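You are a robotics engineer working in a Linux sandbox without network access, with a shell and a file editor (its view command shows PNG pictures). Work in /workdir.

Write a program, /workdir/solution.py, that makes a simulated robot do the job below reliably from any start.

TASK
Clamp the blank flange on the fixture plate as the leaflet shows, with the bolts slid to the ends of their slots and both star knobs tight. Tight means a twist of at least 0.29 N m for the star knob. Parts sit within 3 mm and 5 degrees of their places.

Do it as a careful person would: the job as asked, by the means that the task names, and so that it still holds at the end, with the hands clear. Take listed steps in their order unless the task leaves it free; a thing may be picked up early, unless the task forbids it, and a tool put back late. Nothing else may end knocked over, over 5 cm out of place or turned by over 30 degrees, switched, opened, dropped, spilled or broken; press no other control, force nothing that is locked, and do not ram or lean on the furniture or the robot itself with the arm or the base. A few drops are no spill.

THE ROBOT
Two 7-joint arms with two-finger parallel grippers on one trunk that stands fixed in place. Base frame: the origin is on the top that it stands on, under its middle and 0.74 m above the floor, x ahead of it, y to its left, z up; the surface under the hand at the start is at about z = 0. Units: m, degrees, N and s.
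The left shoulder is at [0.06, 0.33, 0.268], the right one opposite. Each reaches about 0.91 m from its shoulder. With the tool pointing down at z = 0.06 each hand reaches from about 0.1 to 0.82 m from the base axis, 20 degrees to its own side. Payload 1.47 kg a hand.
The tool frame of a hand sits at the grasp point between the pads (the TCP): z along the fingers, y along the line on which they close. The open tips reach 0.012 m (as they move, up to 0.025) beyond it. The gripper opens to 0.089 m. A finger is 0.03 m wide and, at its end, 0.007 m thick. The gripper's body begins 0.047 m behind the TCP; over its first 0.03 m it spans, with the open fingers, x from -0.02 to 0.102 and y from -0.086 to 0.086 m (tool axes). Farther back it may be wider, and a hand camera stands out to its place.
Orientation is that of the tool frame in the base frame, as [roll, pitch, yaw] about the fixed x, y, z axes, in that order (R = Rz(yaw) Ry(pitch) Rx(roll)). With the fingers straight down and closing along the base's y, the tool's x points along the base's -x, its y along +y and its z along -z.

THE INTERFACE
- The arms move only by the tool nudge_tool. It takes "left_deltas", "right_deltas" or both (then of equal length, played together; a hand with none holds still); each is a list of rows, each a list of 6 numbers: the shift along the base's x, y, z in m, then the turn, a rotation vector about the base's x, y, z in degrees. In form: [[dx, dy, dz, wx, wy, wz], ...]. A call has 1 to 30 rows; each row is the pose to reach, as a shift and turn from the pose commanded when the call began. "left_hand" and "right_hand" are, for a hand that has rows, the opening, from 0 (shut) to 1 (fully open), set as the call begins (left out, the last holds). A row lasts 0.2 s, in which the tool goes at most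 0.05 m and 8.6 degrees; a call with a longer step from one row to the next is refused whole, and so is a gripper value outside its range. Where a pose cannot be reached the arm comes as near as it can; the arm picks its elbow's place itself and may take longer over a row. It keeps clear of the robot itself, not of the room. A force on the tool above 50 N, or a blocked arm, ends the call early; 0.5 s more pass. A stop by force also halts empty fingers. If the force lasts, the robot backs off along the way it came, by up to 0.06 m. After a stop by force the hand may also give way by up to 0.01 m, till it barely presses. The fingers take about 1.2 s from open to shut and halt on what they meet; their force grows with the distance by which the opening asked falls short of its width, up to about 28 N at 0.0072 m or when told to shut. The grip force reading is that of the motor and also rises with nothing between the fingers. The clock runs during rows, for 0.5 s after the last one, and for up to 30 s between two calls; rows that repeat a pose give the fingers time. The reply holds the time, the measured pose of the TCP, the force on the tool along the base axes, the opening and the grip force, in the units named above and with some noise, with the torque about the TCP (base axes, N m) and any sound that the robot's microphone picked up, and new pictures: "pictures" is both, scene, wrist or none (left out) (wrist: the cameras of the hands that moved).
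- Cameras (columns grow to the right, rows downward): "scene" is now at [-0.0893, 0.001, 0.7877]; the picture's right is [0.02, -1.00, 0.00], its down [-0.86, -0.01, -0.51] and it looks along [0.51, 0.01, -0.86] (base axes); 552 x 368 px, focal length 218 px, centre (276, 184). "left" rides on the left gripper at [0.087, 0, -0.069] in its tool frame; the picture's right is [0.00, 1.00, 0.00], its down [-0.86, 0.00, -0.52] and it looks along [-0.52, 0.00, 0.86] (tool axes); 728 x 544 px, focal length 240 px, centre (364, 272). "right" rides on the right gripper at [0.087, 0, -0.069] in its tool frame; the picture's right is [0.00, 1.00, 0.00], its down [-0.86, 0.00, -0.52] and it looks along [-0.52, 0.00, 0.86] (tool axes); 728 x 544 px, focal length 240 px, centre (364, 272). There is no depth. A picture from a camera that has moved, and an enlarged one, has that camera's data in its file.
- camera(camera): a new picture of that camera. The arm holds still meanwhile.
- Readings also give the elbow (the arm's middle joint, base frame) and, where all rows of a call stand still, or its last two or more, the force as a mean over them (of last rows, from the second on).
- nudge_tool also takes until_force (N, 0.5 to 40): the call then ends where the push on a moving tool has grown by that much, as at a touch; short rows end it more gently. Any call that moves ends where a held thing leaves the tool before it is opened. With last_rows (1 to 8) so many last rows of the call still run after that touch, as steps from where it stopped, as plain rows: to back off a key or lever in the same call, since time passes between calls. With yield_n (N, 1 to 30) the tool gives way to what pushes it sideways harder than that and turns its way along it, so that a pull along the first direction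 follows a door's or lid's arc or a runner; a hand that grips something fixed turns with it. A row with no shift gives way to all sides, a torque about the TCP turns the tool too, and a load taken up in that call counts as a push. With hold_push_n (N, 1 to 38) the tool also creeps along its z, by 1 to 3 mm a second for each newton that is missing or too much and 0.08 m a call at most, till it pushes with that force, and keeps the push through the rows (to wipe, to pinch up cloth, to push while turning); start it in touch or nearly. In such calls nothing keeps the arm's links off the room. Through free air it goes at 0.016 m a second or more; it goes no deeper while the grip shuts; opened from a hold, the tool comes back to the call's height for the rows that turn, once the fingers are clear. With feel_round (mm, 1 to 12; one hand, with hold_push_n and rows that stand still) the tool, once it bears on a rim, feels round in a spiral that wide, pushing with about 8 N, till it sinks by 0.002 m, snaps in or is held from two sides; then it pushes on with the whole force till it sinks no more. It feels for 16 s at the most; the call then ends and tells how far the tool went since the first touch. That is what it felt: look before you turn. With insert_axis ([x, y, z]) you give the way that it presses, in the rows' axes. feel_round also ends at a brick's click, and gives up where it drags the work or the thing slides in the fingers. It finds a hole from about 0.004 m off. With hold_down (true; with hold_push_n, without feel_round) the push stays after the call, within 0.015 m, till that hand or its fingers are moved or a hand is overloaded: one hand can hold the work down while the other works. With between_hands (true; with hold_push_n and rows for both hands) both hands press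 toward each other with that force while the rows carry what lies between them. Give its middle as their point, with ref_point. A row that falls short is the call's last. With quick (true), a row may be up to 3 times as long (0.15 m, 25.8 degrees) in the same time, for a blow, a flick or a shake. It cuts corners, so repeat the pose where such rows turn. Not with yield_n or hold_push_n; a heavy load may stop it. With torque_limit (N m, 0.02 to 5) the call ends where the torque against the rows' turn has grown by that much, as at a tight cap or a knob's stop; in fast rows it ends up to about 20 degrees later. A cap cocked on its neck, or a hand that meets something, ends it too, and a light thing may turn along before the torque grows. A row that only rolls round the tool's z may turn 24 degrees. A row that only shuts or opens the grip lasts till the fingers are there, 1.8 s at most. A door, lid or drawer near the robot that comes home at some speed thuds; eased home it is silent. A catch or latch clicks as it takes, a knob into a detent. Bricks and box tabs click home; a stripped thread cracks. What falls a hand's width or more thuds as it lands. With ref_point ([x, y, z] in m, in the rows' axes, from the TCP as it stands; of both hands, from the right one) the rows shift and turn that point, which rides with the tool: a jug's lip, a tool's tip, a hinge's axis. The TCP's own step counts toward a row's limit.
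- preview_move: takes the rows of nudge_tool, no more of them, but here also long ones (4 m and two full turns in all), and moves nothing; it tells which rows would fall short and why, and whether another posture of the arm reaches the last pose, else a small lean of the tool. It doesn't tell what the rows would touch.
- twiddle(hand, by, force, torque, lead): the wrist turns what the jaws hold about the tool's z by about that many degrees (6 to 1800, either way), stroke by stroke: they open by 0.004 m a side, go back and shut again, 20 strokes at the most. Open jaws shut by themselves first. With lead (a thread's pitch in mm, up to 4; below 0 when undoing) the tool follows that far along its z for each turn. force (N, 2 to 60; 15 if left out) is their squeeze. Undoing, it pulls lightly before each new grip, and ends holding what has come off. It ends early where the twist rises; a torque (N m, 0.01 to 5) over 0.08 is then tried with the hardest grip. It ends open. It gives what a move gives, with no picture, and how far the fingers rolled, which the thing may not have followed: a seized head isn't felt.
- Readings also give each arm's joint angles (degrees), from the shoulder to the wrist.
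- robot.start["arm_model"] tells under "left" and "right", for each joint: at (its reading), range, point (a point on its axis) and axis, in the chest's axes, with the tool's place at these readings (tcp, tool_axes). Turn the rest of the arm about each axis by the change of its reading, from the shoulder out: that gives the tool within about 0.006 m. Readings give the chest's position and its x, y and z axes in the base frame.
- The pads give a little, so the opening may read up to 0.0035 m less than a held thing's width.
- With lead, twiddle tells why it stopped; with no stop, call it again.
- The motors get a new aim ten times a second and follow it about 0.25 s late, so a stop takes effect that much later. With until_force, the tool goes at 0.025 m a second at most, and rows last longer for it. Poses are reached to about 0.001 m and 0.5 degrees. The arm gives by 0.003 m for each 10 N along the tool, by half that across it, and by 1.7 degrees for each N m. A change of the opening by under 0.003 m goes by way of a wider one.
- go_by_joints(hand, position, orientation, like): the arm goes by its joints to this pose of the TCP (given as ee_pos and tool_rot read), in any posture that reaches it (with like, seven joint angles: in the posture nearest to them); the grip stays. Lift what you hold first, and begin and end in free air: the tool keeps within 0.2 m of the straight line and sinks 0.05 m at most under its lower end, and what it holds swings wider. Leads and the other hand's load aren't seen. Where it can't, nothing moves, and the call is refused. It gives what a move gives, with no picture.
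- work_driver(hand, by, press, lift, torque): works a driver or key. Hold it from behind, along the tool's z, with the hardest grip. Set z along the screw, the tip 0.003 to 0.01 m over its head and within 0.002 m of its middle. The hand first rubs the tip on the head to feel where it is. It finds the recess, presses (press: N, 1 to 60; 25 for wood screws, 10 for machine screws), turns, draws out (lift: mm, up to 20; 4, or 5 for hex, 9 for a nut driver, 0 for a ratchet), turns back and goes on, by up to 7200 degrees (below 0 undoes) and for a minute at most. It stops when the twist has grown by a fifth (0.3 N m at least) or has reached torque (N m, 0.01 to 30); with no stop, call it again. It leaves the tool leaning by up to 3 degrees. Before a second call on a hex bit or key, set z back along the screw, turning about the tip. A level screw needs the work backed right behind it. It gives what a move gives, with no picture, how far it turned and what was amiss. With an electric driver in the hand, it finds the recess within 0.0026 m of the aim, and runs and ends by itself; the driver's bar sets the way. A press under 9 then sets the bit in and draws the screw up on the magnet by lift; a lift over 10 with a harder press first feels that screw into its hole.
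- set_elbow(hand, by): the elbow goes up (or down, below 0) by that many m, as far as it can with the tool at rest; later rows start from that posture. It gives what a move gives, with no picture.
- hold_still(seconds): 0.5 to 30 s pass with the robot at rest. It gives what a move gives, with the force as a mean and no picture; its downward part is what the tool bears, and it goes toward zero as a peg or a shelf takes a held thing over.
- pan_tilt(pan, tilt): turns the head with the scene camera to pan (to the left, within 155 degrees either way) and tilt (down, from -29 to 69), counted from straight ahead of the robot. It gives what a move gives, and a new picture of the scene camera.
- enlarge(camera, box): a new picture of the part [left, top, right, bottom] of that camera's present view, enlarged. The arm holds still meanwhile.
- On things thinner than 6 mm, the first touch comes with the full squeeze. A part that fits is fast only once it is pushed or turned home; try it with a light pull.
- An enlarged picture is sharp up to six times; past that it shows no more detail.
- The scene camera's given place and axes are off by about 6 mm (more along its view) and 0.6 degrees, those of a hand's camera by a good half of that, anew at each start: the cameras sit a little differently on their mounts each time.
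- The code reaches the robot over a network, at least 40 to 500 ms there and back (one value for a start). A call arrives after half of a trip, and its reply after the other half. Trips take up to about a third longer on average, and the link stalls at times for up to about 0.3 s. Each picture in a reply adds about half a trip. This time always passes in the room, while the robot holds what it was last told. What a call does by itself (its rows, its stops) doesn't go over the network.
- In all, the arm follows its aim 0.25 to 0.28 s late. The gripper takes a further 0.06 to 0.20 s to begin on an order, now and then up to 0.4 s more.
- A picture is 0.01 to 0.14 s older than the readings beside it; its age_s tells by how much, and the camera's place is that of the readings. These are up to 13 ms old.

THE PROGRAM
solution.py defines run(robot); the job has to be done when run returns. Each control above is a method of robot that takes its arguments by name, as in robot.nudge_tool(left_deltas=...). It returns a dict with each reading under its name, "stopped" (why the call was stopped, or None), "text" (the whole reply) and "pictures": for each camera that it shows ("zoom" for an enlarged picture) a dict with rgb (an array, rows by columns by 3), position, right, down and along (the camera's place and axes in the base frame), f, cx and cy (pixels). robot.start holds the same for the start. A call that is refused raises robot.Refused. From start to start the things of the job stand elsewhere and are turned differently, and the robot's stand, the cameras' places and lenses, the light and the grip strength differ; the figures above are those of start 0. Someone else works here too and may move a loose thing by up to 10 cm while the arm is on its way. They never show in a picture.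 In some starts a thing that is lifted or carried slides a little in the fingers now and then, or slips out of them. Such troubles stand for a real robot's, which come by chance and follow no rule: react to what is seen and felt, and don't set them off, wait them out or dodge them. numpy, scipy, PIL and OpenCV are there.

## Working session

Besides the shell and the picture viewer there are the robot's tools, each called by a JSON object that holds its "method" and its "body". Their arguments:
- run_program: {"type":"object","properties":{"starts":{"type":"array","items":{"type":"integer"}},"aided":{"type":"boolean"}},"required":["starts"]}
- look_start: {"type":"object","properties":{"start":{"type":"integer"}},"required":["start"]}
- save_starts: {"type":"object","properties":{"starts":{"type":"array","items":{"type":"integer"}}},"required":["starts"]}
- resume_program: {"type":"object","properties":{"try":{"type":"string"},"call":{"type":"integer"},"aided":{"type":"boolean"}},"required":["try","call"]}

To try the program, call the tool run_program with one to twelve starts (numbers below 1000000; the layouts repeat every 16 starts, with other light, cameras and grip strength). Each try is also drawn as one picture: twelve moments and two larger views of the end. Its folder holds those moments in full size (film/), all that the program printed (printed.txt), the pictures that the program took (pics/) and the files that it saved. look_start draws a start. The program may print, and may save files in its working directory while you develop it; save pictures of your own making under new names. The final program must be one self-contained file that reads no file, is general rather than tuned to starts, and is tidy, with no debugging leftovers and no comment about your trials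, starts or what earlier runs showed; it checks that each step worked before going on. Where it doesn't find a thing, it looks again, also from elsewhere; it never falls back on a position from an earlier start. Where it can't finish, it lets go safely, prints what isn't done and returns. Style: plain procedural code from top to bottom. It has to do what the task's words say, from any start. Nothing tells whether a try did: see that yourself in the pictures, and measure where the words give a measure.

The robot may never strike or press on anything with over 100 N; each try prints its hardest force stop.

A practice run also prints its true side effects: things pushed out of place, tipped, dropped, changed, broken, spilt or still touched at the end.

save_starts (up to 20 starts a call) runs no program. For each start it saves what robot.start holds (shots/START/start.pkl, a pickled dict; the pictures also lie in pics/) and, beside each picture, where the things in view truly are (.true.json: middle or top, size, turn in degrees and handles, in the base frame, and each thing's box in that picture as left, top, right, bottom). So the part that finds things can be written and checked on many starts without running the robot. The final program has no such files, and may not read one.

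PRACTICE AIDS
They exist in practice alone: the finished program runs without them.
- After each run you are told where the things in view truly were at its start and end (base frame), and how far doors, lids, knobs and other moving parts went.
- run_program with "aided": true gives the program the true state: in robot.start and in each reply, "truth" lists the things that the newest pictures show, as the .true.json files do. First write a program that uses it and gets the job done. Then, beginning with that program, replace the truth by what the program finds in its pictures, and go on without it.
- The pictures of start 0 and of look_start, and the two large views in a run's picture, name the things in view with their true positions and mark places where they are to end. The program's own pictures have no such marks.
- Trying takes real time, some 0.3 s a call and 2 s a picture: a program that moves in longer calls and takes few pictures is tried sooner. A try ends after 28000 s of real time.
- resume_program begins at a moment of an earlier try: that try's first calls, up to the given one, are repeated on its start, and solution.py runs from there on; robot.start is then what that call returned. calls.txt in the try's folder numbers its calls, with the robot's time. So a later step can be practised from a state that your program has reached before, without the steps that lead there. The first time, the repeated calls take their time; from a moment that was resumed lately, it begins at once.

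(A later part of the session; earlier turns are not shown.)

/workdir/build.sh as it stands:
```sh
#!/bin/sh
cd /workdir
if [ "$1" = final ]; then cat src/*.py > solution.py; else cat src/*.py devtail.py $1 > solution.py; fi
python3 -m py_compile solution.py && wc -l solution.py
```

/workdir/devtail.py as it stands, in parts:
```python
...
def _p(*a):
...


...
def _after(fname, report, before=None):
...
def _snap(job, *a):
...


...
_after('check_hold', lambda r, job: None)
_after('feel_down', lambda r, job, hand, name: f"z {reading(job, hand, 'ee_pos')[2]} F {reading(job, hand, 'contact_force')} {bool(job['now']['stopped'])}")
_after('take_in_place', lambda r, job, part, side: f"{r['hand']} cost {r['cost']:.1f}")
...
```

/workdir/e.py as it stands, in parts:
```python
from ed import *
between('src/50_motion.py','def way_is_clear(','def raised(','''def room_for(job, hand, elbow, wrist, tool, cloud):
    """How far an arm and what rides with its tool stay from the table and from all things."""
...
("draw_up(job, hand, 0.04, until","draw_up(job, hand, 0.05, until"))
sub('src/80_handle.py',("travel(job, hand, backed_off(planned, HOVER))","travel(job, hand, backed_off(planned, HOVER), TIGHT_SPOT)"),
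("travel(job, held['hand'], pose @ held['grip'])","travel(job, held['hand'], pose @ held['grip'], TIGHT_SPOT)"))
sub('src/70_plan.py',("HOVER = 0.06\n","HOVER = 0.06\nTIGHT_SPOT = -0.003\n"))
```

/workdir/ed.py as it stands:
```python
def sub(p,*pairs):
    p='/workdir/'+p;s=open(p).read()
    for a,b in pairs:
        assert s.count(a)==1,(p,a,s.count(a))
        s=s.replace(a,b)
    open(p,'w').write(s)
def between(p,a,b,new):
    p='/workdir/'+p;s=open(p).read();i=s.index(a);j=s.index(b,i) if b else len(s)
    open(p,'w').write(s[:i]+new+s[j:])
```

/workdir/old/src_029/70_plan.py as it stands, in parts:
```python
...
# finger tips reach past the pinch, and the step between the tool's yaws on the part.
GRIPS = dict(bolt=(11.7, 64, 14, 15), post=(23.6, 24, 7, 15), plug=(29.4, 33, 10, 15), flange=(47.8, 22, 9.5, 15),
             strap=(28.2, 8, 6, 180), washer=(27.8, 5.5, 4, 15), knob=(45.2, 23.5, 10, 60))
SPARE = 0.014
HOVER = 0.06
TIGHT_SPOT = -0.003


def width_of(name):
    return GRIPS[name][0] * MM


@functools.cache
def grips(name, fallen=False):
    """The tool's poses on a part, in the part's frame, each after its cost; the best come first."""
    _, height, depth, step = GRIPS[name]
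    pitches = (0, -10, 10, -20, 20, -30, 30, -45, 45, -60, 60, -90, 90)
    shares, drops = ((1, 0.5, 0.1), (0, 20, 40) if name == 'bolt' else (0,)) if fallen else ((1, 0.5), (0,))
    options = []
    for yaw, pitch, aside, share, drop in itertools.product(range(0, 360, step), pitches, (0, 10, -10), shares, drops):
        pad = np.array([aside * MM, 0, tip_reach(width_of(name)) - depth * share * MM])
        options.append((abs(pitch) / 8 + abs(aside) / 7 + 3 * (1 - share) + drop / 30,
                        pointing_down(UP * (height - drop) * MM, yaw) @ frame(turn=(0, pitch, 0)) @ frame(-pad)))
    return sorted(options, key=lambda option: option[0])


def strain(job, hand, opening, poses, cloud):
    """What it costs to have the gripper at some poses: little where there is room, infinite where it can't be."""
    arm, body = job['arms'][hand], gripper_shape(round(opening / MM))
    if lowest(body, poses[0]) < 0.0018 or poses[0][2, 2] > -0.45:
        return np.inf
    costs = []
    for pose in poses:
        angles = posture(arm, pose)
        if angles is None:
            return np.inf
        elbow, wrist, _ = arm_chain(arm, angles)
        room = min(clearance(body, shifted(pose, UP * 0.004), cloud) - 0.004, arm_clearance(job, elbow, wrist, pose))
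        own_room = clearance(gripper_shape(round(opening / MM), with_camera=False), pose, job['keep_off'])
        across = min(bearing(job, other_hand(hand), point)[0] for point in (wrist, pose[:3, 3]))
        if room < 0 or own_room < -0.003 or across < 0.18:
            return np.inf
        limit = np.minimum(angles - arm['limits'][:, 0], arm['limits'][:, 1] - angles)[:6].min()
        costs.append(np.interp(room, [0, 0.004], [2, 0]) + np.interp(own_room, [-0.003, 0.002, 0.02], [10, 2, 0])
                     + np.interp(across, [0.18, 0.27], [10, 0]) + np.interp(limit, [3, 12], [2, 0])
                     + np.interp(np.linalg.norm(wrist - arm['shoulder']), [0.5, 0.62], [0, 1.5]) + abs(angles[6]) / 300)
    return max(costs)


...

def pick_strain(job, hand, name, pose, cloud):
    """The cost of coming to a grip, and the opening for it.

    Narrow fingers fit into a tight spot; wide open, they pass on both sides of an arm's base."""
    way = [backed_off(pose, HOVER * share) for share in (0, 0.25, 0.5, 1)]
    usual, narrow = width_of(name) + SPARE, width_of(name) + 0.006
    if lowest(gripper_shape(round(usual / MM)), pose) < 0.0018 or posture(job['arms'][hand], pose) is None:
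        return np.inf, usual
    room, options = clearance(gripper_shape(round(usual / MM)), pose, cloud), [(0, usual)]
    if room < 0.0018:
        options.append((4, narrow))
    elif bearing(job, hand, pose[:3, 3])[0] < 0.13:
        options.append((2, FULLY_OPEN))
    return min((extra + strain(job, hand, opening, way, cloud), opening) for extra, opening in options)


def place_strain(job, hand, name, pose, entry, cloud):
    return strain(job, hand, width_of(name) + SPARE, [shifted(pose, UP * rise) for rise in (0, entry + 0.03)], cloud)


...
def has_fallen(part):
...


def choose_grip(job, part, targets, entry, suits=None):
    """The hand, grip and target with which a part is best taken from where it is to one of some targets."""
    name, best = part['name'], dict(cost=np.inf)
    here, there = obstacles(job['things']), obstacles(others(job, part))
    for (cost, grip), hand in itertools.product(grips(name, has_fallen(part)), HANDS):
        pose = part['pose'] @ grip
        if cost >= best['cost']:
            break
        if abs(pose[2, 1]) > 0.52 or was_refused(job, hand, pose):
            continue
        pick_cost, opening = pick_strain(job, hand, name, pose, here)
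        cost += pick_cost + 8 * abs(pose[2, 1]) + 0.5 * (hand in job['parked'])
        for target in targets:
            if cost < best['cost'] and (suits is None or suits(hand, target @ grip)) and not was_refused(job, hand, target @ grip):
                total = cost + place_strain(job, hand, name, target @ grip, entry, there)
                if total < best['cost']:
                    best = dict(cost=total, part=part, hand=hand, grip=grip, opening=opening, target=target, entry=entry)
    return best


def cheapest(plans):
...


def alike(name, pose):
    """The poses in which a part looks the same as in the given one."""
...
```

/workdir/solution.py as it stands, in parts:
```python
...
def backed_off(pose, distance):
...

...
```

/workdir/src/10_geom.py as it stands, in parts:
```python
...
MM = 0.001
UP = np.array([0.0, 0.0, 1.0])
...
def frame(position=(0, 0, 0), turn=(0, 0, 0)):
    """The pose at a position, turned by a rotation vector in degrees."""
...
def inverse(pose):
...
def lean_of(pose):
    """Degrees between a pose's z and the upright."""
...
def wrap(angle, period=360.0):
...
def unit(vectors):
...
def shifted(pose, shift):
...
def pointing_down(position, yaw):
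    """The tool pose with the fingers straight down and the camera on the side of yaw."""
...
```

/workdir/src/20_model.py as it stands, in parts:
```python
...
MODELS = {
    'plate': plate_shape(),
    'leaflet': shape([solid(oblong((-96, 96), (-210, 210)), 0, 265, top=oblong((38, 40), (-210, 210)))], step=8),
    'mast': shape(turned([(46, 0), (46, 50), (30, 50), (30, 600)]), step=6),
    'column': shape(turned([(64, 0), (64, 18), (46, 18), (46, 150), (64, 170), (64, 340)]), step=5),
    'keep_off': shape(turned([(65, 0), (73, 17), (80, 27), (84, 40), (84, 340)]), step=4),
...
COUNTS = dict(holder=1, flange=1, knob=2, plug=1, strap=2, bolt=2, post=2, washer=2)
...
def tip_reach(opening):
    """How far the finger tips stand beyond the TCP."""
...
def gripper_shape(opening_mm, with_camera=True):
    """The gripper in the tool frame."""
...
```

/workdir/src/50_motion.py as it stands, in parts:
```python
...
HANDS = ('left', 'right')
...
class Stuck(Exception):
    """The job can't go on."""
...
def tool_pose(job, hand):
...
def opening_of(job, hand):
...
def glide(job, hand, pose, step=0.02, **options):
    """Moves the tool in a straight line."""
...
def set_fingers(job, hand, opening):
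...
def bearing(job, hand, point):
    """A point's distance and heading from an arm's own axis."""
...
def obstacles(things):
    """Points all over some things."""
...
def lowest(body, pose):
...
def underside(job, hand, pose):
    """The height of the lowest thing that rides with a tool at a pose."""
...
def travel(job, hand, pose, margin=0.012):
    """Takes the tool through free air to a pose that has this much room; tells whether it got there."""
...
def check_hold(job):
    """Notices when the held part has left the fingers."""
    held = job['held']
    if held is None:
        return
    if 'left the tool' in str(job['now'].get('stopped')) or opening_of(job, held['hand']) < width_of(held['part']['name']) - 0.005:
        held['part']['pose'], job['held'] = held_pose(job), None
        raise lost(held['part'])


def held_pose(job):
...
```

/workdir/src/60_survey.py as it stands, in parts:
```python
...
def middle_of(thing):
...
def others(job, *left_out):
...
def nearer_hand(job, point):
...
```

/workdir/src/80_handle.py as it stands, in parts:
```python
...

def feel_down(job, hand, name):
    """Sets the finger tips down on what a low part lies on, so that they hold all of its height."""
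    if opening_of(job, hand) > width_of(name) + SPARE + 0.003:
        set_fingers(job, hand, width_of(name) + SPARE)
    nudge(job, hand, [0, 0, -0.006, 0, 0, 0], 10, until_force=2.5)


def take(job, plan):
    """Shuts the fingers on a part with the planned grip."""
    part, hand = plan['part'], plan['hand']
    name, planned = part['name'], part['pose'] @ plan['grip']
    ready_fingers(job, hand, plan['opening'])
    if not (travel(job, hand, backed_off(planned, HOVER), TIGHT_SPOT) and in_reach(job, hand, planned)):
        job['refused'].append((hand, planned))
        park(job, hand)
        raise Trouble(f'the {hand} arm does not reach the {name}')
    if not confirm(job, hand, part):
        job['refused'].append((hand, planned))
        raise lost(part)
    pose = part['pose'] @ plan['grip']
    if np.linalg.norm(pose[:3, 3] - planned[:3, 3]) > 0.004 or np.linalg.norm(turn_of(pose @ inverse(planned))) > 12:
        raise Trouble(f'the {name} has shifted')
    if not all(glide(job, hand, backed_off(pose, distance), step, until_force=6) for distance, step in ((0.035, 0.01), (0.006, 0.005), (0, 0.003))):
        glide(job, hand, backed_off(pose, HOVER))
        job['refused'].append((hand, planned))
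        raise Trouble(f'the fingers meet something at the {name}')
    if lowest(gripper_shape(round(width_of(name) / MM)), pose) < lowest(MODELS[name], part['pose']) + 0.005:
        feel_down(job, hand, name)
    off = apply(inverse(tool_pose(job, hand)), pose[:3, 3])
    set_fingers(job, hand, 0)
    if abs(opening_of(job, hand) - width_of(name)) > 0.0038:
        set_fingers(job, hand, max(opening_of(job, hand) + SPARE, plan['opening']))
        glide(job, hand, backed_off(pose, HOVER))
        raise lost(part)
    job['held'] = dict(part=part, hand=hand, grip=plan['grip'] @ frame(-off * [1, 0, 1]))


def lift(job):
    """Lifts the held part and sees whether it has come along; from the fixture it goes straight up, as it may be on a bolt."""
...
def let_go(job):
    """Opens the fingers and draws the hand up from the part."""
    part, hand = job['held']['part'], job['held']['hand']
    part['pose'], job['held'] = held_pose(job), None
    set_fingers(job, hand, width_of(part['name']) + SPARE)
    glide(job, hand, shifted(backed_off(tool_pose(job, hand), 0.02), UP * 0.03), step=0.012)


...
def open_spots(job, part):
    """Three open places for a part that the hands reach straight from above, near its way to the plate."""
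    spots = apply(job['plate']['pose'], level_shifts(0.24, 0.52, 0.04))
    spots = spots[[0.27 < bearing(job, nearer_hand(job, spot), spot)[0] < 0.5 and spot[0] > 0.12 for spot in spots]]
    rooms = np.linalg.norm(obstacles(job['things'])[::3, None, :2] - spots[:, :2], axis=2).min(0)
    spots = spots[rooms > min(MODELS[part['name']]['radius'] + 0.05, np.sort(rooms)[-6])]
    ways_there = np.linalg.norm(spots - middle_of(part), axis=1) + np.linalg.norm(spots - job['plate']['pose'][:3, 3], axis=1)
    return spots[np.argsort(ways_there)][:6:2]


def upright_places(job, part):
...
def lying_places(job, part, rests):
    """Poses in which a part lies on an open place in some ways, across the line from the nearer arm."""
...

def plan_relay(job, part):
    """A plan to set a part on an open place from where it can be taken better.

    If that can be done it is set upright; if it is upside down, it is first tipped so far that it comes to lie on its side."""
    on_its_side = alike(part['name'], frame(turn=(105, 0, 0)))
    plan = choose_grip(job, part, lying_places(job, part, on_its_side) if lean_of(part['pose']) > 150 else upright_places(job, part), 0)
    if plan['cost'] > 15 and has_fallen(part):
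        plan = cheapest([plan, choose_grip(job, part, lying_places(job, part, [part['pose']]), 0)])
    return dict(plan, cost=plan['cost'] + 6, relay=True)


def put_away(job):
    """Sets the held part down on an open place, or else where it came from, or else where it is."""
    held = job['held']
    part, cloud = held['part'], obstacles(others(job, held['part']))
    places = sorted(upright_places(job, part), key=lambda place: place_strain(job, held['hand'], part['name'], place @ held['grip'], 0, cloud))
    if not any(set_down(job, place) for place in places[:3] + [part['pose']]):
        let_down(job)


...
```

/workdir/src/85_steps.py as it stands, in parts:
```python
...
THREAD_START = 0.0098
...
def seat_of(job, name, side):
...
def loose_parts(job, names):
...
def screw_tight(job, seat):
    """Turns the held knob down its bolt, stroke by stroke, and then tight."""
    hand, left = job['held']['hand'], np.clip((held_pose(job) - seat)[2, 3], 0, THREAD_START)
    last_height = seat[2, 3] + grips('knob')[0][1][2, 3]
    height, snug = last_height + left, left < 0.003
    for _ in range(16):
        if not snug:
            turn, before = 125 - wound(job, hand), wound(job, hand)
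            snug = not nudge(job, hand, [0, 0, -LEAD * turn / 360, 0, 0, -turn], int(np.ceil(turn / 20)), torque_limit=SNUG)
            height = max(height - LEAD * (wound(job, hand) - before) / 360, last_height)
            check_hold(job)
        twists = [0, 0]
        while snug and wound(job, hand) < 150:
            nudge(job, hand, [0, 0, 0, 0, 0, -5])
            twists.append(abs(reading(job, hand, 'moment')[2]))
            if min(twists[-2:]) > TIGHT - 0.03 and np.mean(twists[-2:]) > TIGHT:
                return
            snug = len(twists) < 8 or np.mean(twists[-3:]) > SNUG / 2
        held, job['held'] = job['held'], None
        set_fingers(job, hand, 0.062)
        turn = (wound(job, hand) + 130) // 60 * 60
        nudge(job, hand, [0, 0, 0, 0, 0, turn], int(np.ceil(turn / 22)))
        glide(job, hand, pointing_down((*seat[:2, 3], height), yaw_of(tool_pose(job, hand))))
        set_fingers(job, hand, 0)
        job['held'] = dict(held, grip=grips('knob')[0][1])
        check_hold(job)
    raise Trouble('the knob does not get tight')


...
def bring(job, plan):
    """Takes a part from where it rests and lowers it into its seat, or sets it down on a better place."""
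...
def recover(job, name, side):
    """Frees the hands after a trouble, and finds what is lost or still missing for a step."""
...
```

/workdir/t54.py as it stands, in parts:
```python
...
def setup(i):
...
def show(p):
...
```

```bash
cd /workdir; export OMP_NUM_THREADS=1; python3 - <<'E'
from ed import *
between('src/70_plan.py','GRIPS = dict','def strain','''GRIPS = dict(bolt=(11.7, 64, 14, 15), post=(23.6, 24, 7, 15), plug=(29.4, 33, 10, 15), flange=(47.8, 22, 9.5, 15),
             strap=(28.2, 8, 6, 180), washer=(27.8, 5.5, 4, 15), knob=(45.2, 23.5, 10, 60))

# Further grips for a fallen part, each with a turn about its pinch: a bolt lower on its shank,
# a strap across its thickness, a knob across the tips of two lobes.
FALLEN_GRIPS = dict(bolt=[(11.7, 44, 14, 15, (0, 0, 0)), (11.7, 24, 14, 15, (0, 0, 0))],
                    strap=[(14, 7, 6, 180, (90, 0, 0))], knob=[(49.6, 23.5, 10, 60, (0, 0, 30))])
SPARE = 0.014
HOVER = 0.06
TIGHT_SPOT = -0.003


def both_ways(amounts):
    return sorted({*amounts, *(-amount for amount in amounts)}, key=abs)


@functools.cache
def grips(name, fallen=False):
    """The grips on a part, each as its cost, its width and the tool's pose in the part's frame; the best come first."""
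    kinds, pitches, shares = [(*GRIPS[name], (0, 0, 0))], [0, 10, 20, 30, 45, 60, 90], [1, 0.5]
    if fallen:
        kinds, pitches, shares = kinds + FALLEN_GRIPS.get(name, []), pitches + [135, 150, 165, 180], shares + [0.1]
    asides, options = [0, 10, 18, 26, 34] if name == 'strap' else [0, 10], []
    for rank, (width, height, depth, step, turn) in enumerate(kinds):
        for yaw, pitch, aside, share in itertools.product(range(0, 360, step), both_ways(pitches), both_ways(asides), shares):
            pad = np.array([aside * MM, 0, tip_reach(width * MM) - depth * share * MM])
            pose = frame(UP * height * MM, turn) @ pointing_down(0 * UP, yaw) @ frame(turn=(0, pitch, 0)) @ frame(-pad)
            options.append((abs(wrap(pitch, 180)) / 8 + aside ** 2 / 70 + 3 * (1 - share) + 0.7 * rank, width * MM, pose))
    return sorted(options, key=lambda option: option[0])


''')
sub('src/70_plan.py',("def pick_strain(job, hand, name, pose, cloud)","def pick_strain(job, hand, width, pose, cloud)"),
("width_of(name) + SPARE, width_of(name) + 0.006","width + SPARE, width + 0.006"),
("def place_strain(job, hand, name, pose, entry, cloud):\n    return strain(job, hand, width_of(name) + SPARE","def place_strain(job, hand, width, pose, entry, cloud):\n    return strain(job, hand, width + SPARE"),
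("""    name, best = part['name'], dict(cost=np.inf)
    here, there = obstacles(job['things']), obstacles(others(job, part))
    for (cost, grip), hand in itertools.product(grips(name, has_fallen(part)), HANDS):""",
"""    here, there, best = obstacles(job['things']), obstacles(others(job, part)), dict(cost=np.inf)
    for (cost, width, grip), hand in itertools.product(grips(part['name'], has_fallen(part)), HANDS):"""),
("pick_strain(job, hand, name, pose, here)","pick_strain(job, hand, width, pose, here)"),
("place_strain(job, hand, name, target @ grip","place_strain(job, hand, width, target @ grip"),
("grip=grip, opening=opening","grip=grip, width=width, opening=opening"))
sub('src/50_motion.py',("< width_of(held['part']['name']) - 0.005","< held['width'] - 0.005"))
sub('src/80_handle.py',("""def feel_down(job, hand, name):""","def feel_down(job, hand, width):"),
("""> width_of(name) + SPARE + 0.003:
        set_fingers(job, hand, width_of(name) + SPARE)""","""> width + SPARE + 0.003:
        set_fingers(job, hand, width + SPARE)"""),
("""    part, hand = plan['part'], plan['hand']
    name, planned""","""    part, hand, width = plan['part'], plan['hand'], plan['width']
    name, planned"""),
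("round(width_of(name) / MM)","round(width / MM)"),("feel_down(job, hand, name)","feel_down(job, hand, width)"),
("- width_of(name)) > 0.0038","- width) > 0.003"),
("dict(part=part, hand=hand, grip=plan","dict(part=part, hand=hand, width=width, grip=plan"),
("""    part, hand = job['held']['part'], job['held']['hand']
    part['pose'], job['held'] = held_pose(job), None
    set_fingers(job, hand, width_of(part['name']) + SPARE)
""","""    held, hand = job['held'], job['held']['hand']
    held['part']['pose'], job['held'] = held_pose(job), None
    set_fingers(job, hand, held['width'] + SPARE)
"""),
("place_strain(job, held['hand'], part['name'], place","place_strain(job, held['hand'], held['width'], place"))
between('src/80_handle.py','def plan_relay','def put_away','''def plan_relay(job, part):
    """A plan to set a part on an open place from where it can be taken better: upright if that can be done.

    What is upside down is tipped so far that it comes to lie on its side, a strap on its edge so far that it comes to lie flat."""
    name, lean = part['name'], lean_of(part['pose'])
    if name == 'strap' and lean > 60:
        places = lying_places(job, part, [frame(turn=(55 * side, 0, 0)) for side in (1, -1)])
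    elif lean > 150:
        places = lying_places(job, part, alike(name, frame(turn=(105, 0, 0))))
    else:
        places = upright_places(job, part)
    plan = choose_grip(job, part, places, 0)
    if plan['cost'] > 15 and has_fallen(part):
        plan = cheapest([plan, choose_grip(job, part, lying_places(job, part, [part['pose']]), 0)])
    return dict(plan, cost=plan['cost'] + 6, relay=True)


''')
sub('src/85_steps.py',("""    hand, left = job['held']['hand'], np.clip((held_pose(job) - seat)[2, 3], 0, THREAD_START)
    last_height = seat[2, 3] + grips('knob')[0][1][2, 3]
""","""    hand, left = job['held']['hand'], np.clip((held_pose(job) - seat)[2, 3], 0, THREAD_START)
    _, _, best_grip = grips('knob')[0]
    last_height = seat[2, 3] + best_grip[2, 3]
"""),("dict(held, grip=grips('knob')[0][1])","dict(held, grip=best_grip)"))
sub('t43.py',("width_of(part['name'])","GRIPS[part['name']][0]*MM"))
E
time python3 t54.py 18 22 12 28 4 8 6
```

```text
18 strap 90 [ -25. -126.   46.] cost 23.9 right open 28 pitch 90 pick lean 2 place lean 2 to 90 tcp [-34.  19.   7.] 43s
22 strap 91 [-45. -17.  68.] cost 18.9 right open 28 pitch 90 pick lean 1 place lean 1 to 91 tcp [ 26. -19.   7.] 26s
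12 knob 180 [-29. 202.  15.] cost 14.1 left open 64 pitch 165 pick lean 15 place lean 60 to 105 tcp [ 0. -6.  2.] 12s
28 knob 180 [ 120. -166.   15.] cost 13.5 right open 64 pitch 165 pick lean 15 place lean 60 to 105 tcp [0. 6. 2.] 10s
4 knob 88 [-200.   62.   22.] cost 15.3 left open 64 pitch 30 pick lean 58 place lean 30 to 0 tcp [ 0. 18. 34.] 2s
8 knob 56 [ 99. 269.  18.] cost 8.3 left open 64 pitch 0 pick lean 56 place lean 0 to 0 tcp [-0.  0. 37.] 0s
6 strap 20 [ 25. -75.  57.] cost 19.9 left open 42 pitch 10 pick lean 11 place lean 10 to 0 tcp [22.  0. 31.] 14s
real	1m50.246s
user	1m49.457s
sys	0m0.601s
```

```bash
cd /workdir; export OMP_NUM_THREADS=1; cat > t58.py <<'E'
from t54 import *
for i in (18,22,31,17):
    j,part=setup(i)
    for k in range(3):
        t=time.time();p=plan_relay(j,part);print(i,part['name'],f"{lean_of(part['pose']):.0f}",show(p),f'{time.time()-t:.0f}s',flush=True)
        if p['cost']==np.inf: break
        part['pose']=p['target'];l=lean_of(p['target'])
        print('   low',lowest(gripper_shape(round((p['width']+SPARE)/MM)),p['target']@p['grip']).round(4))
        if l<60: break
        if 100<l<110:
            ax=unit(np.cross(UP,p['target'][:3,2]));m=frame(middle_of(part));q=m@frame(turn=-15*ax)@inverse(m)@p['target'];part['pose']=shifted(q,-UP*lowest(MODELS[part['name']],q))
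E
time python3 t58.py
```

```text
18 strap 90 cost 23.9 right open 28 pitch 90 pick lean 2 place lean 2 to 90 tcp [-34.  19.   7.] 46s
   low 0.0098
18 strap 90 cost 10.1 right open 28 pitch 90 pick lean 2 place lean 35 to 55 tcp [ 0. 25.  7.] 1s
   low 0.0029
22 strap 91 cost 18.9 right open 28 pitch 90 pick lean 1 place lean 1 to 91 tcp [ 26. -19.   7.] 25s
   low 0.0076
22 strap 91 cost 10.7 right open 28 pitch 90 pick lean 1 place lean 35 to 55 tcp [  0. -25.   7.] 1s
   low 0.0029
31 knob 180 cost 13.9 right open 59 pitch 165 pick lean 15 place lean 15 to 180 tcp [ 6. -0.  1.] 26s
   low 0.0033
31 knob 180 cost 12.5 left open 64 pitch 165 pick lean 15 place lean 60 to 105 tcp [-5.  3.  2.] 12s
   low 0.0103
31 knob 90 cost 12.2 left open 64 pitch 150 pick lean 60 place lean 60 to 90 tcp [-6.  3. 12.] 3s
   low 0.0057
17 knob 180 cost 9.0 left open 59 pitch 180 pick lean 0 place lean 0 to 180 tcp [ 0. -0.  5.] 16s
   low 0.0033
17 knob 180 cost 12.5 left open 64 pitch 165 pick lean 15 place lean 60 to 105 tcp [-5.  3.  2.] 6s
   low 0.0103
17 knob 90 cost 15.6 left open 64 pitch 60 pick lean 30 place lean 60 to 0 tcp [-10.   6.  30.] 1s
   low 0.007
real	2m19.315s
user	2m17.833s
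sys	0m0.679s
```

```bash
cd /workdir; export OMP_NUM_THREADS=1; python3 - <<'E'
from ed import *
sub('src/80_handle.py',("""    spots = spots[rooms > min(MODELS[part['name']]['radius'] + 0.05, np.sort(rooms)[-6])]
""","""    spots = spots[rooms > min(MODELS[part['name']]['radius'] + (0.1 if has_fallen(part) else 0.05), np.sort(rooms)[-6])]
"""))
sub('devtail.py',("_after('feel_down', lambda r, job, hand, name:","_after('feel_down', lambda r, job, hand, width:"))
E
cat > drop3.py <<'E'


# ---- deliberate drops on the table, each followed by the recovery alone
STEPS = [(name, 1) for name in ('knob', 'strap', 'knob', 'knob', 'strap', 'knob', 'plug', 'knob')]
_COUNT = [0]


def _tip_over(job, name, rng):
    part = min(loose_parts(job, [name]), key=lambda p: abs(bearing(job, nearer_hand(job, middle_of(p)), middle_of(p))[0] - 0.38))
    plan = plan_relay(job, part)
    take(job, plan)
    lift(job)
    hand = plan['hand']
    spots = open_spots(job, dict(part, pose=part['pose'] @ frame(turn=(90, 0, 0))))
    for _ in range(60):
        spot = spots[rng.integers(len(spots))]
        turn = (rng.uniform(70, 88) * rng.choice([-1, 1]), 0, 0) if name == 'strap' else (0, rng.uniform(60, 115), 0)
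        tool = pointing_down(spot, rng.uniform(0, 360)) @ frame(turn=turn)
        tool = shifted(tool, (spot - (tool @ inverse(job['held']['grip']))[:3, 3]) * [1, 1, 0])
        tool = shifted(tool, UP * (0.008 - underside(job, hand, tool)))
        if travel(job, hand, tool, 0.004):
            break
    part['pose'], job['held'] = held_pose(job), None
    set_fingers(job, hand, opening_of(job, hand) + 0.03)
    glide(job, hand, shifted(backed_off(tool_pose(job, hand), 0.03), UP * 0.02))
    glide(job, hand, shifted(tool_pose(job, hand), UP * 0.08))
    _p('DROPPED', name, np.round(turn), 'from', part['pose'][2, 3].round(3))
    part['lost'] = True


def fit_part(job, name, side):
    job['seated']['knob', 1] = dict(name='knob', pose=frame((0, 0, -1)))
    _COUNT[0] += 1
    if _COUNT[0] > len(STEPS):
        return
    _snap(job, name, side)
    rng = np.random.default_rng([int(job['robot'].start['left_ee_pos'][0] * 1e4), _COUNT[0]])
    try:
        recover(job, name, side)
        _tip_over(job, name, rng)
    except Stuck as e:
        print('could not drop', name, e)
    story = []
    for _ in range(8):
        try:
            recover(job, name, side)
            bad = [p for p in loose_parts(job, [name]) if has_fallen(p) or lowest(MODELS[name], p['pose']) > 0.004]
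            if not bad:
                story.append('upright')
                break
            story.append(f"{lean_of(bad[0]['pose']):.0f}")
            plan = plan_relay(job, bad[0])
            if plan['cost'] == np.inf:
                raise Stuck('no grip')
            _p('relay', plan['hand'], f"cost {plan['cost']:.1f} width {plan['width']} pick lean {180 - lean_of(bad[0]['pose'] @ plan['grip']):.0f} to {lean_of(plan['target']):.0f}")
            story.append(f"->{lean_of(plan['target']):.0f}")
            bring(job, plan)
            plan['part']['lost' if has_fallen(plan['part']) else 'relayed'] = True
            if not has_fallen(plan['part']):
                plan['part']['lost'] = True
        except Trouble as e:
            story.append(f'({e})')
        except Stuck as e:
            story.append(f'STUCK {e}')
            job['things'] = [t for t in job['things'] if not (t['name'] == name and has_fallen(t))]
            COUNTS[name] = sum(t['name'] == name for t in job['things'])
            break
    print(name, ' '.join(story))
    _p('STORY', name, ' '.join(story))
E
./build.sh drop3.py; pgrep -fa "t5[0-9].py"
```

```text
1925 solution.py
```

{"method": "run_program", "body": {"starts": [3101,3106,3111,3116], "aided": true}}

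```text
start 3101: the program ran to its end; ended at 119 s after 55 calls; force stops 0; side effects: none; picture: runs/030_start3101/film.png
truly, at the start (base frame, m): centring plug middle [0.225, 0.123, 0.023], turned -17.0 degrees; blank flange middle [0.422, 0.434, 0.016], turned -46.0 degrees; heel post middle [0.266, 0.251, 0.02], turned 3.0 degrees; slot bolt middle [0.097, -0.183, 0.039], turned -67.0 degrees; clamp strap middle [0.189, 0.013, 0.007], turned -50.0 degrees; thick washer middle [0.354, -0.172, 0.004], turned -108.0 degrees; heel post middle [0.418, 0.293, 0.02], turned 137.0 degrees; slot bolt middle [0.341, -0.223, 0.039], turned -165.0 degrees; clamp strap middle [0.496, -0.304, 0.007], turned -180.0 degrees; thick washer middle [0.166, -0.318, 0.004], turned 73.0 degrees; star knob middle [0.225, -0.171, 0.015], turned 162.0 degrees; star knob middle [0.249, -0.42, 0.015], turned 80.0 degrees; leaflet middle [0.59, 0.059, 0.133], turned -96.0 degrees; pin holder middle [0.265, 0.37, 0.011], turned -90.0 degrees
truly, at the end (base frame, m): centring plug middle [0.225, 0.123, 0.023], turned -17.0 degrees; blank flange middle [0.422, 0.434, 0.016], turned -46.0 degrees; heel post middle [0.266, 0.251, 0.02], turned 3.0 degrees; slot bolt middle [0.097, -0.183, 0.039], turned -67.0 degrees; clamp strap middle [0.189, 0.013, 0.007], turned -50.0 degrees; thick washer middle [0.354, -0.172, 0.004], turned -108.0 degrees; heel post middle [0.418, 0.293, 0.02], turned 137.0 degrees; slot bolt middle [0.341, -0.223, 0.039], turned -165.0 degrees; clamp strap middle [0.496, -0.304, 0.007], turned -180.0 degrees; thick washer middle [0.166, -0.318, 0.004], turned 73.0 degrees; star knob middle [0.225, -0.171, 0.015], turned 162.0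 degrees; star knob middle [0.249, -0.42, 0.015], turned 80.0 degrees
Stopped: ('bolt', 1).
Not done: strap on the left, strap on the left, plug
cpu 67 MB 368

start 3106: the program ran to its end; ended at 139 s after 54 calls; force stops 0; side effects: none; picture: runs/030_start3106/film.png
truly, at the start (base frame, m): centring plug middle [0.34, 0.403, 0.023], turned 103.0 degrees; blank flange middle [0.394, 0.532, 0.016], turned -1.0 degrees; heel post middle [0.145, 0.176, 0.02], turned -36.0 degrees; slot bolt middle [0.427, -0.168, 0.039], turned -138.0 degrees; clamp strap middle [0.258, -0.202, 0.007], turned 120.0 degrees; thick washer middle [0.352, -0.244, 0.004], turned -88.0 degrees; heel post middle [0.427, 0.306, 0.02], turned 123.0 degrees; slot bolt middle [0.148, -0.194, 0.039], turned -84.0 degrees; clamp strap middle [0.568, -0.147, 0.007], turned -172.0 degrees; thick washer middle [0.478, -0.164, 0.004], turned 28.0 degrees; star knob middle [0.388, -0.056, 0.015], turned 151.0 degrees; star knob middle [0.195, -0.329, 0.015], turned 96.0 degrees; leaflet middle [0.594, 0.191, 0.133], turned -92.0 degrees; pin holder middle [0.265, 0.47, 0.011], turned -90.0 degrees
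truly, at the end (base frame, m): centring plug middle [0.34, 0.403, 0.023], turned 103.0 degrees; blank flange middle [0.394, 0.532, 0.016], turned -1.0 degrees; heel post middle [0.145, 0.176, 0.02], turned -36.0 degrees; slot bolt middle [0.427, -0.168, 0.039], turned -138.0 degrees; clamp strap middle [0.258, -0.202, 0.007], turned 120.0 degrees; thick washer middle [0.352, -0.244, 0.004], turned -88.0 degrees; heel post middle [0.427, 0.306, 0.02], turned 123.0 degrees; slot bolt middle [0.148, -0.194, 0.039], turned -84.0 degrees; clamp strap middle [0.568, -0.147, 0.007], turned -172.0 degrees; thick washer middle [0.478, -0.164, 0.004], turned 28.0 degrees; star knob middle [0.388, -0.056, 0.015], turned 151.0 degrees; star knob middle [0.195, -0.329, 0.015], turned 96.0 degrees; pin holder middle [0.265, 0.47, 0.011], turned -90.0 degrees
Stopped: ('bolt', 1).
Not done: strap on the left, strap on the left, plug
cpu 65 MB 366

start 3111: the program ran to its end; ended at 124 s after 58 calls; force stops 0; side effects: none; picture: runs/030_start3111/film.png
truly, at the start (base frame, m): centring plug middle [0.101, 0.089, 0.023], turned -61.0 degrees; blank flange middle [0.437, 0.15, 0.016], turned -115.0 degrees; heel post middle [0.089, -0.107, 0.02], turned -10.0 degrees; slot bolt middle [0.446, -0.176, 0.039], turned 168.0 degrees; clamp strap middle [0.276, -0.775, 0.007], turned 117.0 degrees; thick washer middle [0.243, -0.453, 0.004], turned -70.0 degrees; heel post middle [0.169, -0.134, 0.02], turned -10.0 degrees; slot bolt middle [0.187, -0.269, 0.039], turned -7.0 degrees; clamp strap middle [0.33, -0.517, 0.007], turned 67.0 degrees; thick washer middle [0.176, -0.612, 0.004], turned 178.0 degrees; star knob middle [0.107, -0.473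, 0.015], turned 35.0 degrees; star knob middle [0.307, -0.657, 0.015], turned -15.0 degrees; pin holder middle [0.265, 0.07, 0.011], turned -90.0 degrees; leaflet middle [0.6, -0.331, 0.133], turned -97.0 degrees
truly, at the end (base frame, m): centring plug middle [0.101, 0.089, 0.023], turned -61.0 degrees; blank flange middle [0.437, 0.15, 0.016], turned -115.0 degrees; heel post middle [0.089, -0.107, 0.02], turned -10.0 degrees; slot bolt middle [0.446, -0.176, 0.039], turned 168.0 degrees; clamp strap middle [0.276, -0.775, 0.007], turned 117.0 degrees; thick washer middle [0.243, -0.453, 0.004], turned -70.0 degrees; heel post middle [0.169, -0.134, 0.02], turned -10.0 degrees; slot bolt middle [0.187, -0.269, 0.039], turned -7.0 degrees; clamp strap middle [0.33, -0.517, 0.007], turned 67.0 degrees; thick washer middle [0.176, -0.612, 0.004], turned 178.0 degrees; star knob middle [0.107, -0.473, 0.015], turned 35.0 degrees; star knob middle [0.307, -0.657, 0.015], turned -15.0 degrees
Stopped: ('bolt', 1).
Not done: strap on the left, strap on the left, plug
cpu 69 MB 384

start 3116: the program ran to its end; ended at 119 s after 54 calls; force stops 0; side effects: none; picture: runs/030_start3116/film.png
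truly, at the start (base frame, m): centring plug middle [0.126, 0.22, 0.023], turned 159.0 degrees; blank flange middle [0.486, 0.336, 0.016], turned 162.0 degrees; heel post middle [0.221, 0.14, 0.02], turned -107.0 degrees; slot bolt middle [0.222, 0.014, 0.039], turned 49.0 degrees; clamp strap middle [0.22, -0.22, 0.007], turned 61.0 degrees; thick washer middle [0.41, -0.406, 0.004], turned -115.0 degrees; heel post middle [0.339, 0.336, 0.02], turned -83.0 degrees; slot bolt middle [0.121, -0.048, 0.039], turned -18.0 degrees; clamp strap middle [0.362, -0.527, 0.007], turned -67.0 degrees; thick washer middle [0.248, -0.474, 0.004], turned 33.0 degrees; star knob middle [0.206, -0.066, 0.015], turned 165.0 degrees; star knob middle [0.285, -0.314, 0.015], turned 164.0 degrees; leaflet middle [0.563, -0.132, 0.133], turned -106.0 degrees; pin holder middle [0.265, 0.27, 0.011], turned -90.0 degrees
truly, at the end (base frame, m): centring plug middle [0.126, 0.22, 0.023], turned 159.0 degrees; blank flange middle [0.486, 0.336, 0.016], turned 162.0 degrees; heel post middle [0.221, 0.14, 0.02], turned -107.0 degrees; slot bolt middle [0.222, 0.014, 0.039], turned 49.0 degrees; clamp strap middle [0.22, -0.22, 0.007], turned 61.0 degrees; thick washer middle [0.41, -0.406, 0.004], turned -115.0 degrees; heel post middle [0.339, 0.336, 0.02], turned -83.0 degrees; slot bolt middle [0.121, -0.048, 0.039], turned -18.0 degrees; clamp strap middle [0.362, -0.527, 0.007], turned -67.0 degrees; thick washer middle [0.248, -0.474, 0.004], turned 33.0 degrees; star knob middle [0.206, -0.066, 0.015], turned 165.0 degrees; star knob middle [0.285, -0.314, 0.015], turned 164.0 degrees
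Stopped: ('bolt', 1).
Not done: strap on the left, strap on the left, plug
cpu 66 MB 372
```

```bash
cd /workdir; python3 - <<'E'
from ed import *
sub('drop3.py',("    _COUNT[0] += 1\n","    job['seated']['bolt', 1] = dict(name='bolt', pose=shifted(seat_of(job, 'bolt', 1), -UP))\n    _COUNT[0] += 1\n"))
E
./build.sh drop3.py
```

```text
1926 solution.py
```

{"method": "run_program", "body": {"starts": [3101,3106,3111,3116], "aided": true}}

```text
start 3101: the program ran to its end; ended at 1192 s after 717 calls; force stops 0; side effects: none; picture: runs/031_start3101/film.png
truly, at the start (base frame, m): centring plug middle [0.225, 0.123, 0.023], turned -17.0 degrees; blank flange middle [0.422, 0.434, 0.016], turned -46.0 degrees; heel post middle [0.266, 0.251, 0.02], turned 3.0 degrees; slot bolt middle [0.097, -0.183, 0.039], turned -67.0 degrees; clamp strap middle [0.189, 0.013, 0.007], turned -50.0 degrees; thick washer middle [0.354, -0.172, 0.004], turned -108.0 degrees; heel post middle [0.418, 0.293, 0.02], turned 137.0 degrees; slot bolt middle [0.341, -0.223, 0.039], turned -165.0 degrees; clamp strap middle [0.496, -0.304, 0.007], turned -180.0 degrees; thick washer middle [0.166, -0.318, 0.004], turned 73.0 degrees; star knob middle [0.225, -0.171, 0.015], turned 162.0 degrees; star knob middle [0.249, -0.42, 0.015], turned 80.0 degrees; leaflet middle [0.59, 0.059, 0.133], turned -96.0 degrees; pin holder middle [0.265, 0.37, 0.011], turned -90.0 degrees
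truly, at the end (base frame, m): centring plug middle [0.26, 0.591, 0.023], turned 23.0 degrees; blank flange middle [0.422, 0.434, 0.016], turned -46.0 degrees; heel post middle [0.266, 0.251, 0.02], turned 3.0 degrees; slot bolt middle [0.097, -0.183, 0.039], turned -67.0 degrees; clamp strap middle [0.575, -0.383, 0.007], turned 56.0 degrees; thick washer middle [0.354, -0.172, 0.004], turned -108.0 degrees; heel post middle [0.418, 0.293, 0.02], turned 137.0 degrees; slot bolt middle [0.341, -0.223, 0.039], turned -165.0 degrees; clamp strap middle [0.496, -0.304, 0.007], turned -180.0 degrees; thick washer middle [0.166, -0.318, 0.004], turned 73.0 degrees; star knob middle [0.435, -0.563, 0.018], turned 112.0 degrees; star knob middle [0.141, 0.029, 0.015], turned 180.0 degrees
knob 90 STUCK no grip
strap upright
knob 56 ->56 56 ->0 upright
knob upright
strap upright
knob 180 ->105 56 ->0 upright
plug 90 ->0 upright
knob 180 ->105 56 ->0 upright
The flange is clamped and both knobs are tight.
cpu 389 MB 368

start 3106: the program ran to its end; ended at 1017 s after 445 calls; force stops 0; side effects: none; picture: runs/031_start3106/film.png
truly, at the start (base frame, m): centring plug middle [0.34, 0.403, 0.023], turned 103.0 degrees; blank flange middle [0.394, 0.532, 0.016], turned -1.0 degrees; heel post middle [0.145, 0.176, 0.02], turned -36.0 degrees; slot bolt middle [0.427, -0.168, 0.039], turned -138.0 degrees; clamp strap middle [0.258, -0.202, 0.007], turned 120.0 degrees; thick washer middle [0.352, -0.244, 0.004], turned -88.0 degrees; heel post middle [0.427, 0.306, 0.02], turned 123.0 degrees; slot bolt middle [0.148, -0.194, 0.039], turned -84.0 degrees; clamp strap middle [0.568, -0.147, 0.007], turned -172.0 degrees; thick washer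 middle [0.478, -0.164, 0.004], turned 28.0 degrees; star knob middle [0.388, -0.056, 0.015], turned 151.0 degrees; star knob middle [0.195, -0.329, 0.015], turned 96.0 degrees; leaflet middle [0.594, 0.191, 0.133], turned -92.0 degrees; pin holder middle [0.265, 0.47, 0.011], turned -90.0 degrees
truly, at the end (base frame, m): centring plug middle [0.221, 0.692, 0.023], turned 94.0 degrees; blank flange middle [0.394, 0.532, 0.016], turned -1.0 degrees; heel post middle [0.145, 0.176, 0.02], turned -36.0 degrees; slot bolt middle [0.427, -0.168, 0.039], turned -138.0 degrees; clamp strap middle [0.25, -0.203, 0.007], turned 154.0 degrees; thick washer middle [0.352, -0.244, 0.004], turned -88.0 degrees; heel post middle [0.427, 0.306, 0.02], turned 123.0 degrees; slot bolt middle [0.148, -0.194, 0.039], turned -84.0 degrees; clamp strap middle [0.568, -0.147, 0.007], turned -172.0 degrees; thick washer middle [0.478, -0.164, 0.004], turned 28.0 degrees; star knob middle [0.151, -0.063, 0.018], turned -85.0 degrees; star knob middle [0.195, -0.329, 0.015], turned 96.0 degrees; pin holder middle [0.265, 0.47, 0.011], turned -90.0 degrees
knob upright
strap upright
knob 90 ->90 90 ->0 upright
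knob upright
strap upright
knob 56 ->56 56 ->0 (the knob is not where it was) 56 ->0 upright
plug 90 ->0 upright
knob upright
The flange is clamped and both knobs are tight.
cpu 243 MB 365

start 3111: the program ran to its end; ended at 1333 s after 636 calls; force stops 0; side effects: none; picture: runs/031_start3111/film.png
truly, at the start (base frame, m): centring plug middle [0.101, 0.089, 0.023], turned -61.0 degrees; blank flange middle [0.437, 0.15, 0.016], turned -115.0 degrees; heel post middle [0.089, -0.107, 0.02], turned -10.0 degrees; slot bolt middle [0.446, -0.176, 0.039], turned 168.0 degrees; clamp strap middle [0.276, -0.775, 0.007], turned 117.0 degrees; thick washer middle [0.243, -0.453, 0.004], turned -70.0 degrees; heel post middle [0.169, -0.134, 0.02], turned -10.0 degrees; slot bolt middle [0.187, -0.269, 0.039], turned -7.0 degrees; clamp strap middle [0.33, -0.517, 0.007], turned 67.0 degrees; thick washer middle [0.176, -0.612, 0.004], turned 178.0 degrees; star knob middle [0.107, -0.473, 0.015], turned 35.0 degrees; star knob middle [0.307, -0.657, 0.015], turned -15.0 degrees; pin holder middle [0.265, 0.07, 0.011], turned -90.0 degrees; leaflet middle [0.6, -0.331, 0.133], turned -97.0 degrees
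truly, at the end (base frame, m): centring plug middle [0.141, -0.709, 0.023], turned -109.0 degrees; blank flange middle [0.437, 0.15, 0.016], turned -115.0 degrees; heel post middle [0.089, -0.107, 0.02], turned -10.0 degrees; slot bolt middle [0.446, -0.176, 0.039], turned 168.0 degrees; clamp strap middle [0.276, -0.775, 0.007], turned 117.0 degrees; thick washer middle [0.243, -0.453, 0.004], turned -70.0 degrees; heel post middle [0.169, -0.134, 0.02], turned -10.0 degrees; slot bolt middle [0.187, -0.269, 0.039], turned -7.0 degrees; clamp strap middle [0.385, -0.707, 0.007], turned 129.0 degrees; thick washer middle [0.176, -0.612, 0.004], turned 178.0 degrees; star knob middle [0.107, -0.473, 0.015], turned 35.0 degrees; star knob middle [0.54, 0.291, 0.015], turned 59.0 degrees
knob upright
strap upright
knob 56 ->0 upright
knob 90 ->0 (the knob is not where it was) 180 ->105 56 ->0 upright
strap 90 ->55 (the strap has shifted) 90 ->55 upright
knob 56 ->0 upright
plug 90 ->90 90 ->90 90 ->0 (the plug is not where it was) 90 ->0 upright
knob 56 ->0 upright
The flange is clamped and both knobs are tight.
cpu 401 MB 384

start 3116: the program ran to its end; ended at 1179 s after 544 calls; force stops 0; side effects: none; picture: runs/031_start3116/film.png
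truly, at the start (base frame, m): centring plug middle [0.126, 0.22, 0.023], turned 159.0 degrees; blank flange middle [0.486, 0.336, 0.016], turned 162.0 degrees; heel post middle [0.221, 0.14, 0.02], turned -107.0 degrees; slot bolt middle [0.222, 0.014, 0.039], turned 49.0 degrees; clamp strap middle [0.22, -0.22, 0.007], turned 61.0 degrees; thick washer middle [0.41, -0.406, 0.004], turned -115.0 degrees; heel post middle [0.339, 0.336, 0.02], turned -83.0 degrees; slot bolt middle [0.121, -0.048, 0.039], turned -18.0 degrees; clamp strap middle [0.362, -0.527, 0.007], turned -67.0 degrees; thick washer middle [0.248, -0.474, 0.004], turned 33.0 degrees; star knob middle [0.206, -0.066, 0.015], turned 165.0 degrees; star knob middle [0.285, -0.314, 0.015], turned 164.0 degrees; leaflet middle [0.563, -0.132, 0.133], turned -106.0 degrees; pin holder middle [0.265, 0.27, 0.011], turned -90.0 degrees
truly, at the end (base frame, m): centring plug middle [0.32, 0.371, 0.015], turned -23.0 degrees; blank flange middle [0.486, 0.336, 0.016], turned 162.0 degrees; heel post middle [0.221, 0.14, 0.02], turned -107.0 degrees; slot bolt middle [0.222, 0.014, 0.039], turned 49.0 degrees; clamp strap middle [0.22, -0.22, 0.007], turned 61.0 degrees; thick washer middle [0.41, -0.406, 0.004], turned -115.0 degrees; heel post middle [0.339, 0.336, 0.02], turned -83.0 degrees; slot bolt middle [0.121, -0.048, 0.039], turned -18.0 degrees; clamp strap middle [0.498, -0.555, 0.007], turned 155.0 degrees; thick washer middle [0.248, -0.474, 0.004], turned 33.0 degrees; star knob middle [0.339, 0.49, 0.015], turned -66.0 degrees; star knob middle [0.285, -0.314, 0.015], turned 164.0 degrees
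knob 56 ->0 upright
strap upright
could not drop knob the knob is not where it was
knob upright
knob 180 ->105 56 ->0 upright
strap 90 ->55 upright
knob 56 ->0 upright
plug 90 ->0 (the plug is not where it was) 90 STUCK no grip
knob 180 ->105 56 ->0 upright
The flange is clamped and both knobs are tight.
cpu 462 MB 373
```

```bash
cd /workdir; sed -n '/===== knob/,/STORY/p' runs/031_start3101/debug.txt | head -24 | cut -c1-170; echo; tac runs/031_start3106/debug.txt | sed '/=====/q' | tac | cut -c1-170; echo;  awk '/===== plug/,/STORY/' runs/031_start3116/debug.txt | cut -c1-170; echo; grep -B12 -A3 "raises" runs/031_start3106/debug.txt | cut -c1-170;
```

```text
[52] ===== knob 1 t 87.0
[56] confirm True 1.10 moved [-0.   0.1  0. ] err [-0.3  0.1 -0.4] yaw -0.4 tilt 0.0/0
[60] take width 0.0447 z 0.0381 F [-0.1  0.3  0.1]
[62] measure_hold change [0.1 0.  0.4] [ 0.  -0.1  0. ] err [-0.6 -0.5 -1.3] yaw 0.5 tilt 0.3/0
[72] DROPPED knob [ 0. 69.  0.] from 0.029
[79] detect nothing
[79] detect knob(0.430,-0.460,90) 0.72
[84] find_again last [ 0.421  -0.4497  0.0291]
[84] STORY knob 90 STUCK no grip
[116] ===== knob 1 t 301.9
[120] confirm True 1.09 moved [-0.2 -0.2  0. ] err [ 0.5  0.1 -0.4] yaw -0.1 tilt 0.0/0
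[124] take width 0.045 z 0.0374 F [1.2 1.8 0.4]
[126] measure_hold change [0.1 0.  0.4] [-0.1 -0.1 -0.3] err [-0.2  0.6 -0.3] yaw 0.3 tilt 0.2/0
[129] DROPPED knob [ 0. 86.  0.] from 0.024
[136] detect knob(0.262,-0.402,0) 0.58
[141] detect knob(0.244,-0.408,56) 1.26
[146] find_again last [ 0.2508 -0.4214  0.0241]
[146] relay left cost 24.5 width 0.045200000000000004 pick lean 33 to 56
[153] confirm True 1.64 moved [2.4 1.9 0. ] err [ 2.6  1.6 -0.1] yaw -15.8 tilt 56.0/56
[157] feel_down z 0.0375 F [-1.3  0.1  1.8] False
[158] take width 0.045 z 0.0364 F [ 0.5 -0.2  0. ]
[160] measure_hold change [-3.1 -0.2 -2.6] [ 0.  -3.1  0.1] err [1.1 0.5 1.2] yaw -16.4 tilt 58.6/56
[165] measure_hold change [-0.  -0.1 -0. ] [ 0.1 -0.   0.2] err [-0.9  0.7  0.9] yaw -14.9 tilt 55.8/54
[166] push_to left [-0.9 -0.  -6.3] F [-0.7  1.2  0.1] stop

[409] ===== knob 1 t 892.1
[414] confirm True 1.17 moved [-0.  1.  0.] err [-0.4  1.1 -0.4] yaw -0.1 tilt 0.0/0
[418] take width 0.0445 z 0.0367 F [-0.2  0.1  0.5]
[420] measure_hold change [-0.   0.   0.5] [ 0.  -0.1  0. ] err [-1.   0.6 -0.5] yaw 0.6 tilt 0.4/0
[430] DROPPED knob [ 0. 62.  0.] from 0.021
[437] detect knob(0.158,-0.063,0) 0.58
[442] find_again last [ 0.1398 -0.0697  0.0212]
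[442] STORY knob upright

[387] ===== plug 1 t 816.6
[392] confirm True 0.96 moved [-0.5  1.   0. ] err [-0.5  0.5  0. ] yaw -0.3 tilt 0.0/0
[396] take width 0.0296 z 0.0457 F [-0.3 -0.2  1. ]
[398] measure_hold change [-0.   0.  -0.1] [0.  0.1 0. ] err [-0.1  1.1  0.2] yaw -0.4 tilt 0.4/0
[409] DROPPED plug [ 0. 83.  0.] from 0.067
[417] detect nothing
[417] detect plug(0.323,0.440,90) 0.89
[422] find_again last [0.3396 0.4906 0.0672]
[422] relay left cost 19.5 width 0.0294 pick lean 47 to 0
[426] confirm True 0.91 moved [ 0.3 -0.4  0. ] err [ 0.2 -0.3 -0.3] yaw 0.1 tilt 90.0/90
[430] take width 0.0292 z 0.0378 F [ 1.  -0.4  0.9]
[432] measure_hold change [-0.7 -0.2  0.7] [ 0.2  0.  -0.2] err [-0.5  0.1 -1.8] yaw 0.4 tilt 90.1/90
[433] check_hold raises Trouble the plug is not where it was
[434]    stop go_by_joints {'hand': 'left'} stopped (left hand): the held thing left the tool; the commanded pose is now the measured one []
[442] detect nothing
[442] detect plug(0.328,0.392,90) 0.76
[447] find_again last [0.3148 0.3996 0.1099]
[447] STORY plug 90 ->0 (the plug is not where it was) 90 STUCK no grip

[255] relay left cost 20.8 width 0.049600000000000005 pick lean 34 to 56
[262] confirm True 1.20 moved [-0.2  0.3  0. ] err [-0.5  0.4 -0.1] yaw 16.5 tilt 56.0/56
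[266] take width 0.0492 z 0.0337 F [ 0.6 -0.2 -0.2]
[268] measure_hold change [-0.2 -0.1 -0.4] [ 0.1 -0.   0.1] err [-0.1  0.4 -0.4] yaw 15.4 tilt 55.9/56
[274] measure_hold change [-0.  -0.1 -0.2] [-0.   0.1 -0. ] err [-0.7  0.6  0.5] yaw 15.9 tilt 56.1/56
[275] push_to left [ 0.8 -0.6 -5.1] F [-1.2  0.3 -1.2] stop
[285] detect knob(0.148,0.651,0) 0.37
[290] detect knob(0.128,0.654,56) 1.04
[295] find_again last [0.1287 0.6532 0.0097]
[295] relay left cost 11.3 width 0.049600000000000005 pick lean 36 to 0
[299] confirm True 1.55 moved [ 2.  -0.1  0. ] err [ 2.   0.  -0.1] yaw 15.4 tilt 56.0/56
[303] take width 0.0498 z 0.0347 F [ 0.5 -0.4  3.6]
[304] check_hold raises Trouble the knob is not where it was
[304] measure_hold raises Trouble the knob is not where it was
[305]    stop go_by_joints {'hand': 'left'} stopped (left hand): the held thing left the tool; the commanded pose is now the measured one []
[313] detect nothing
[313] detect knob(0.131,0.658,56) 0.69
```

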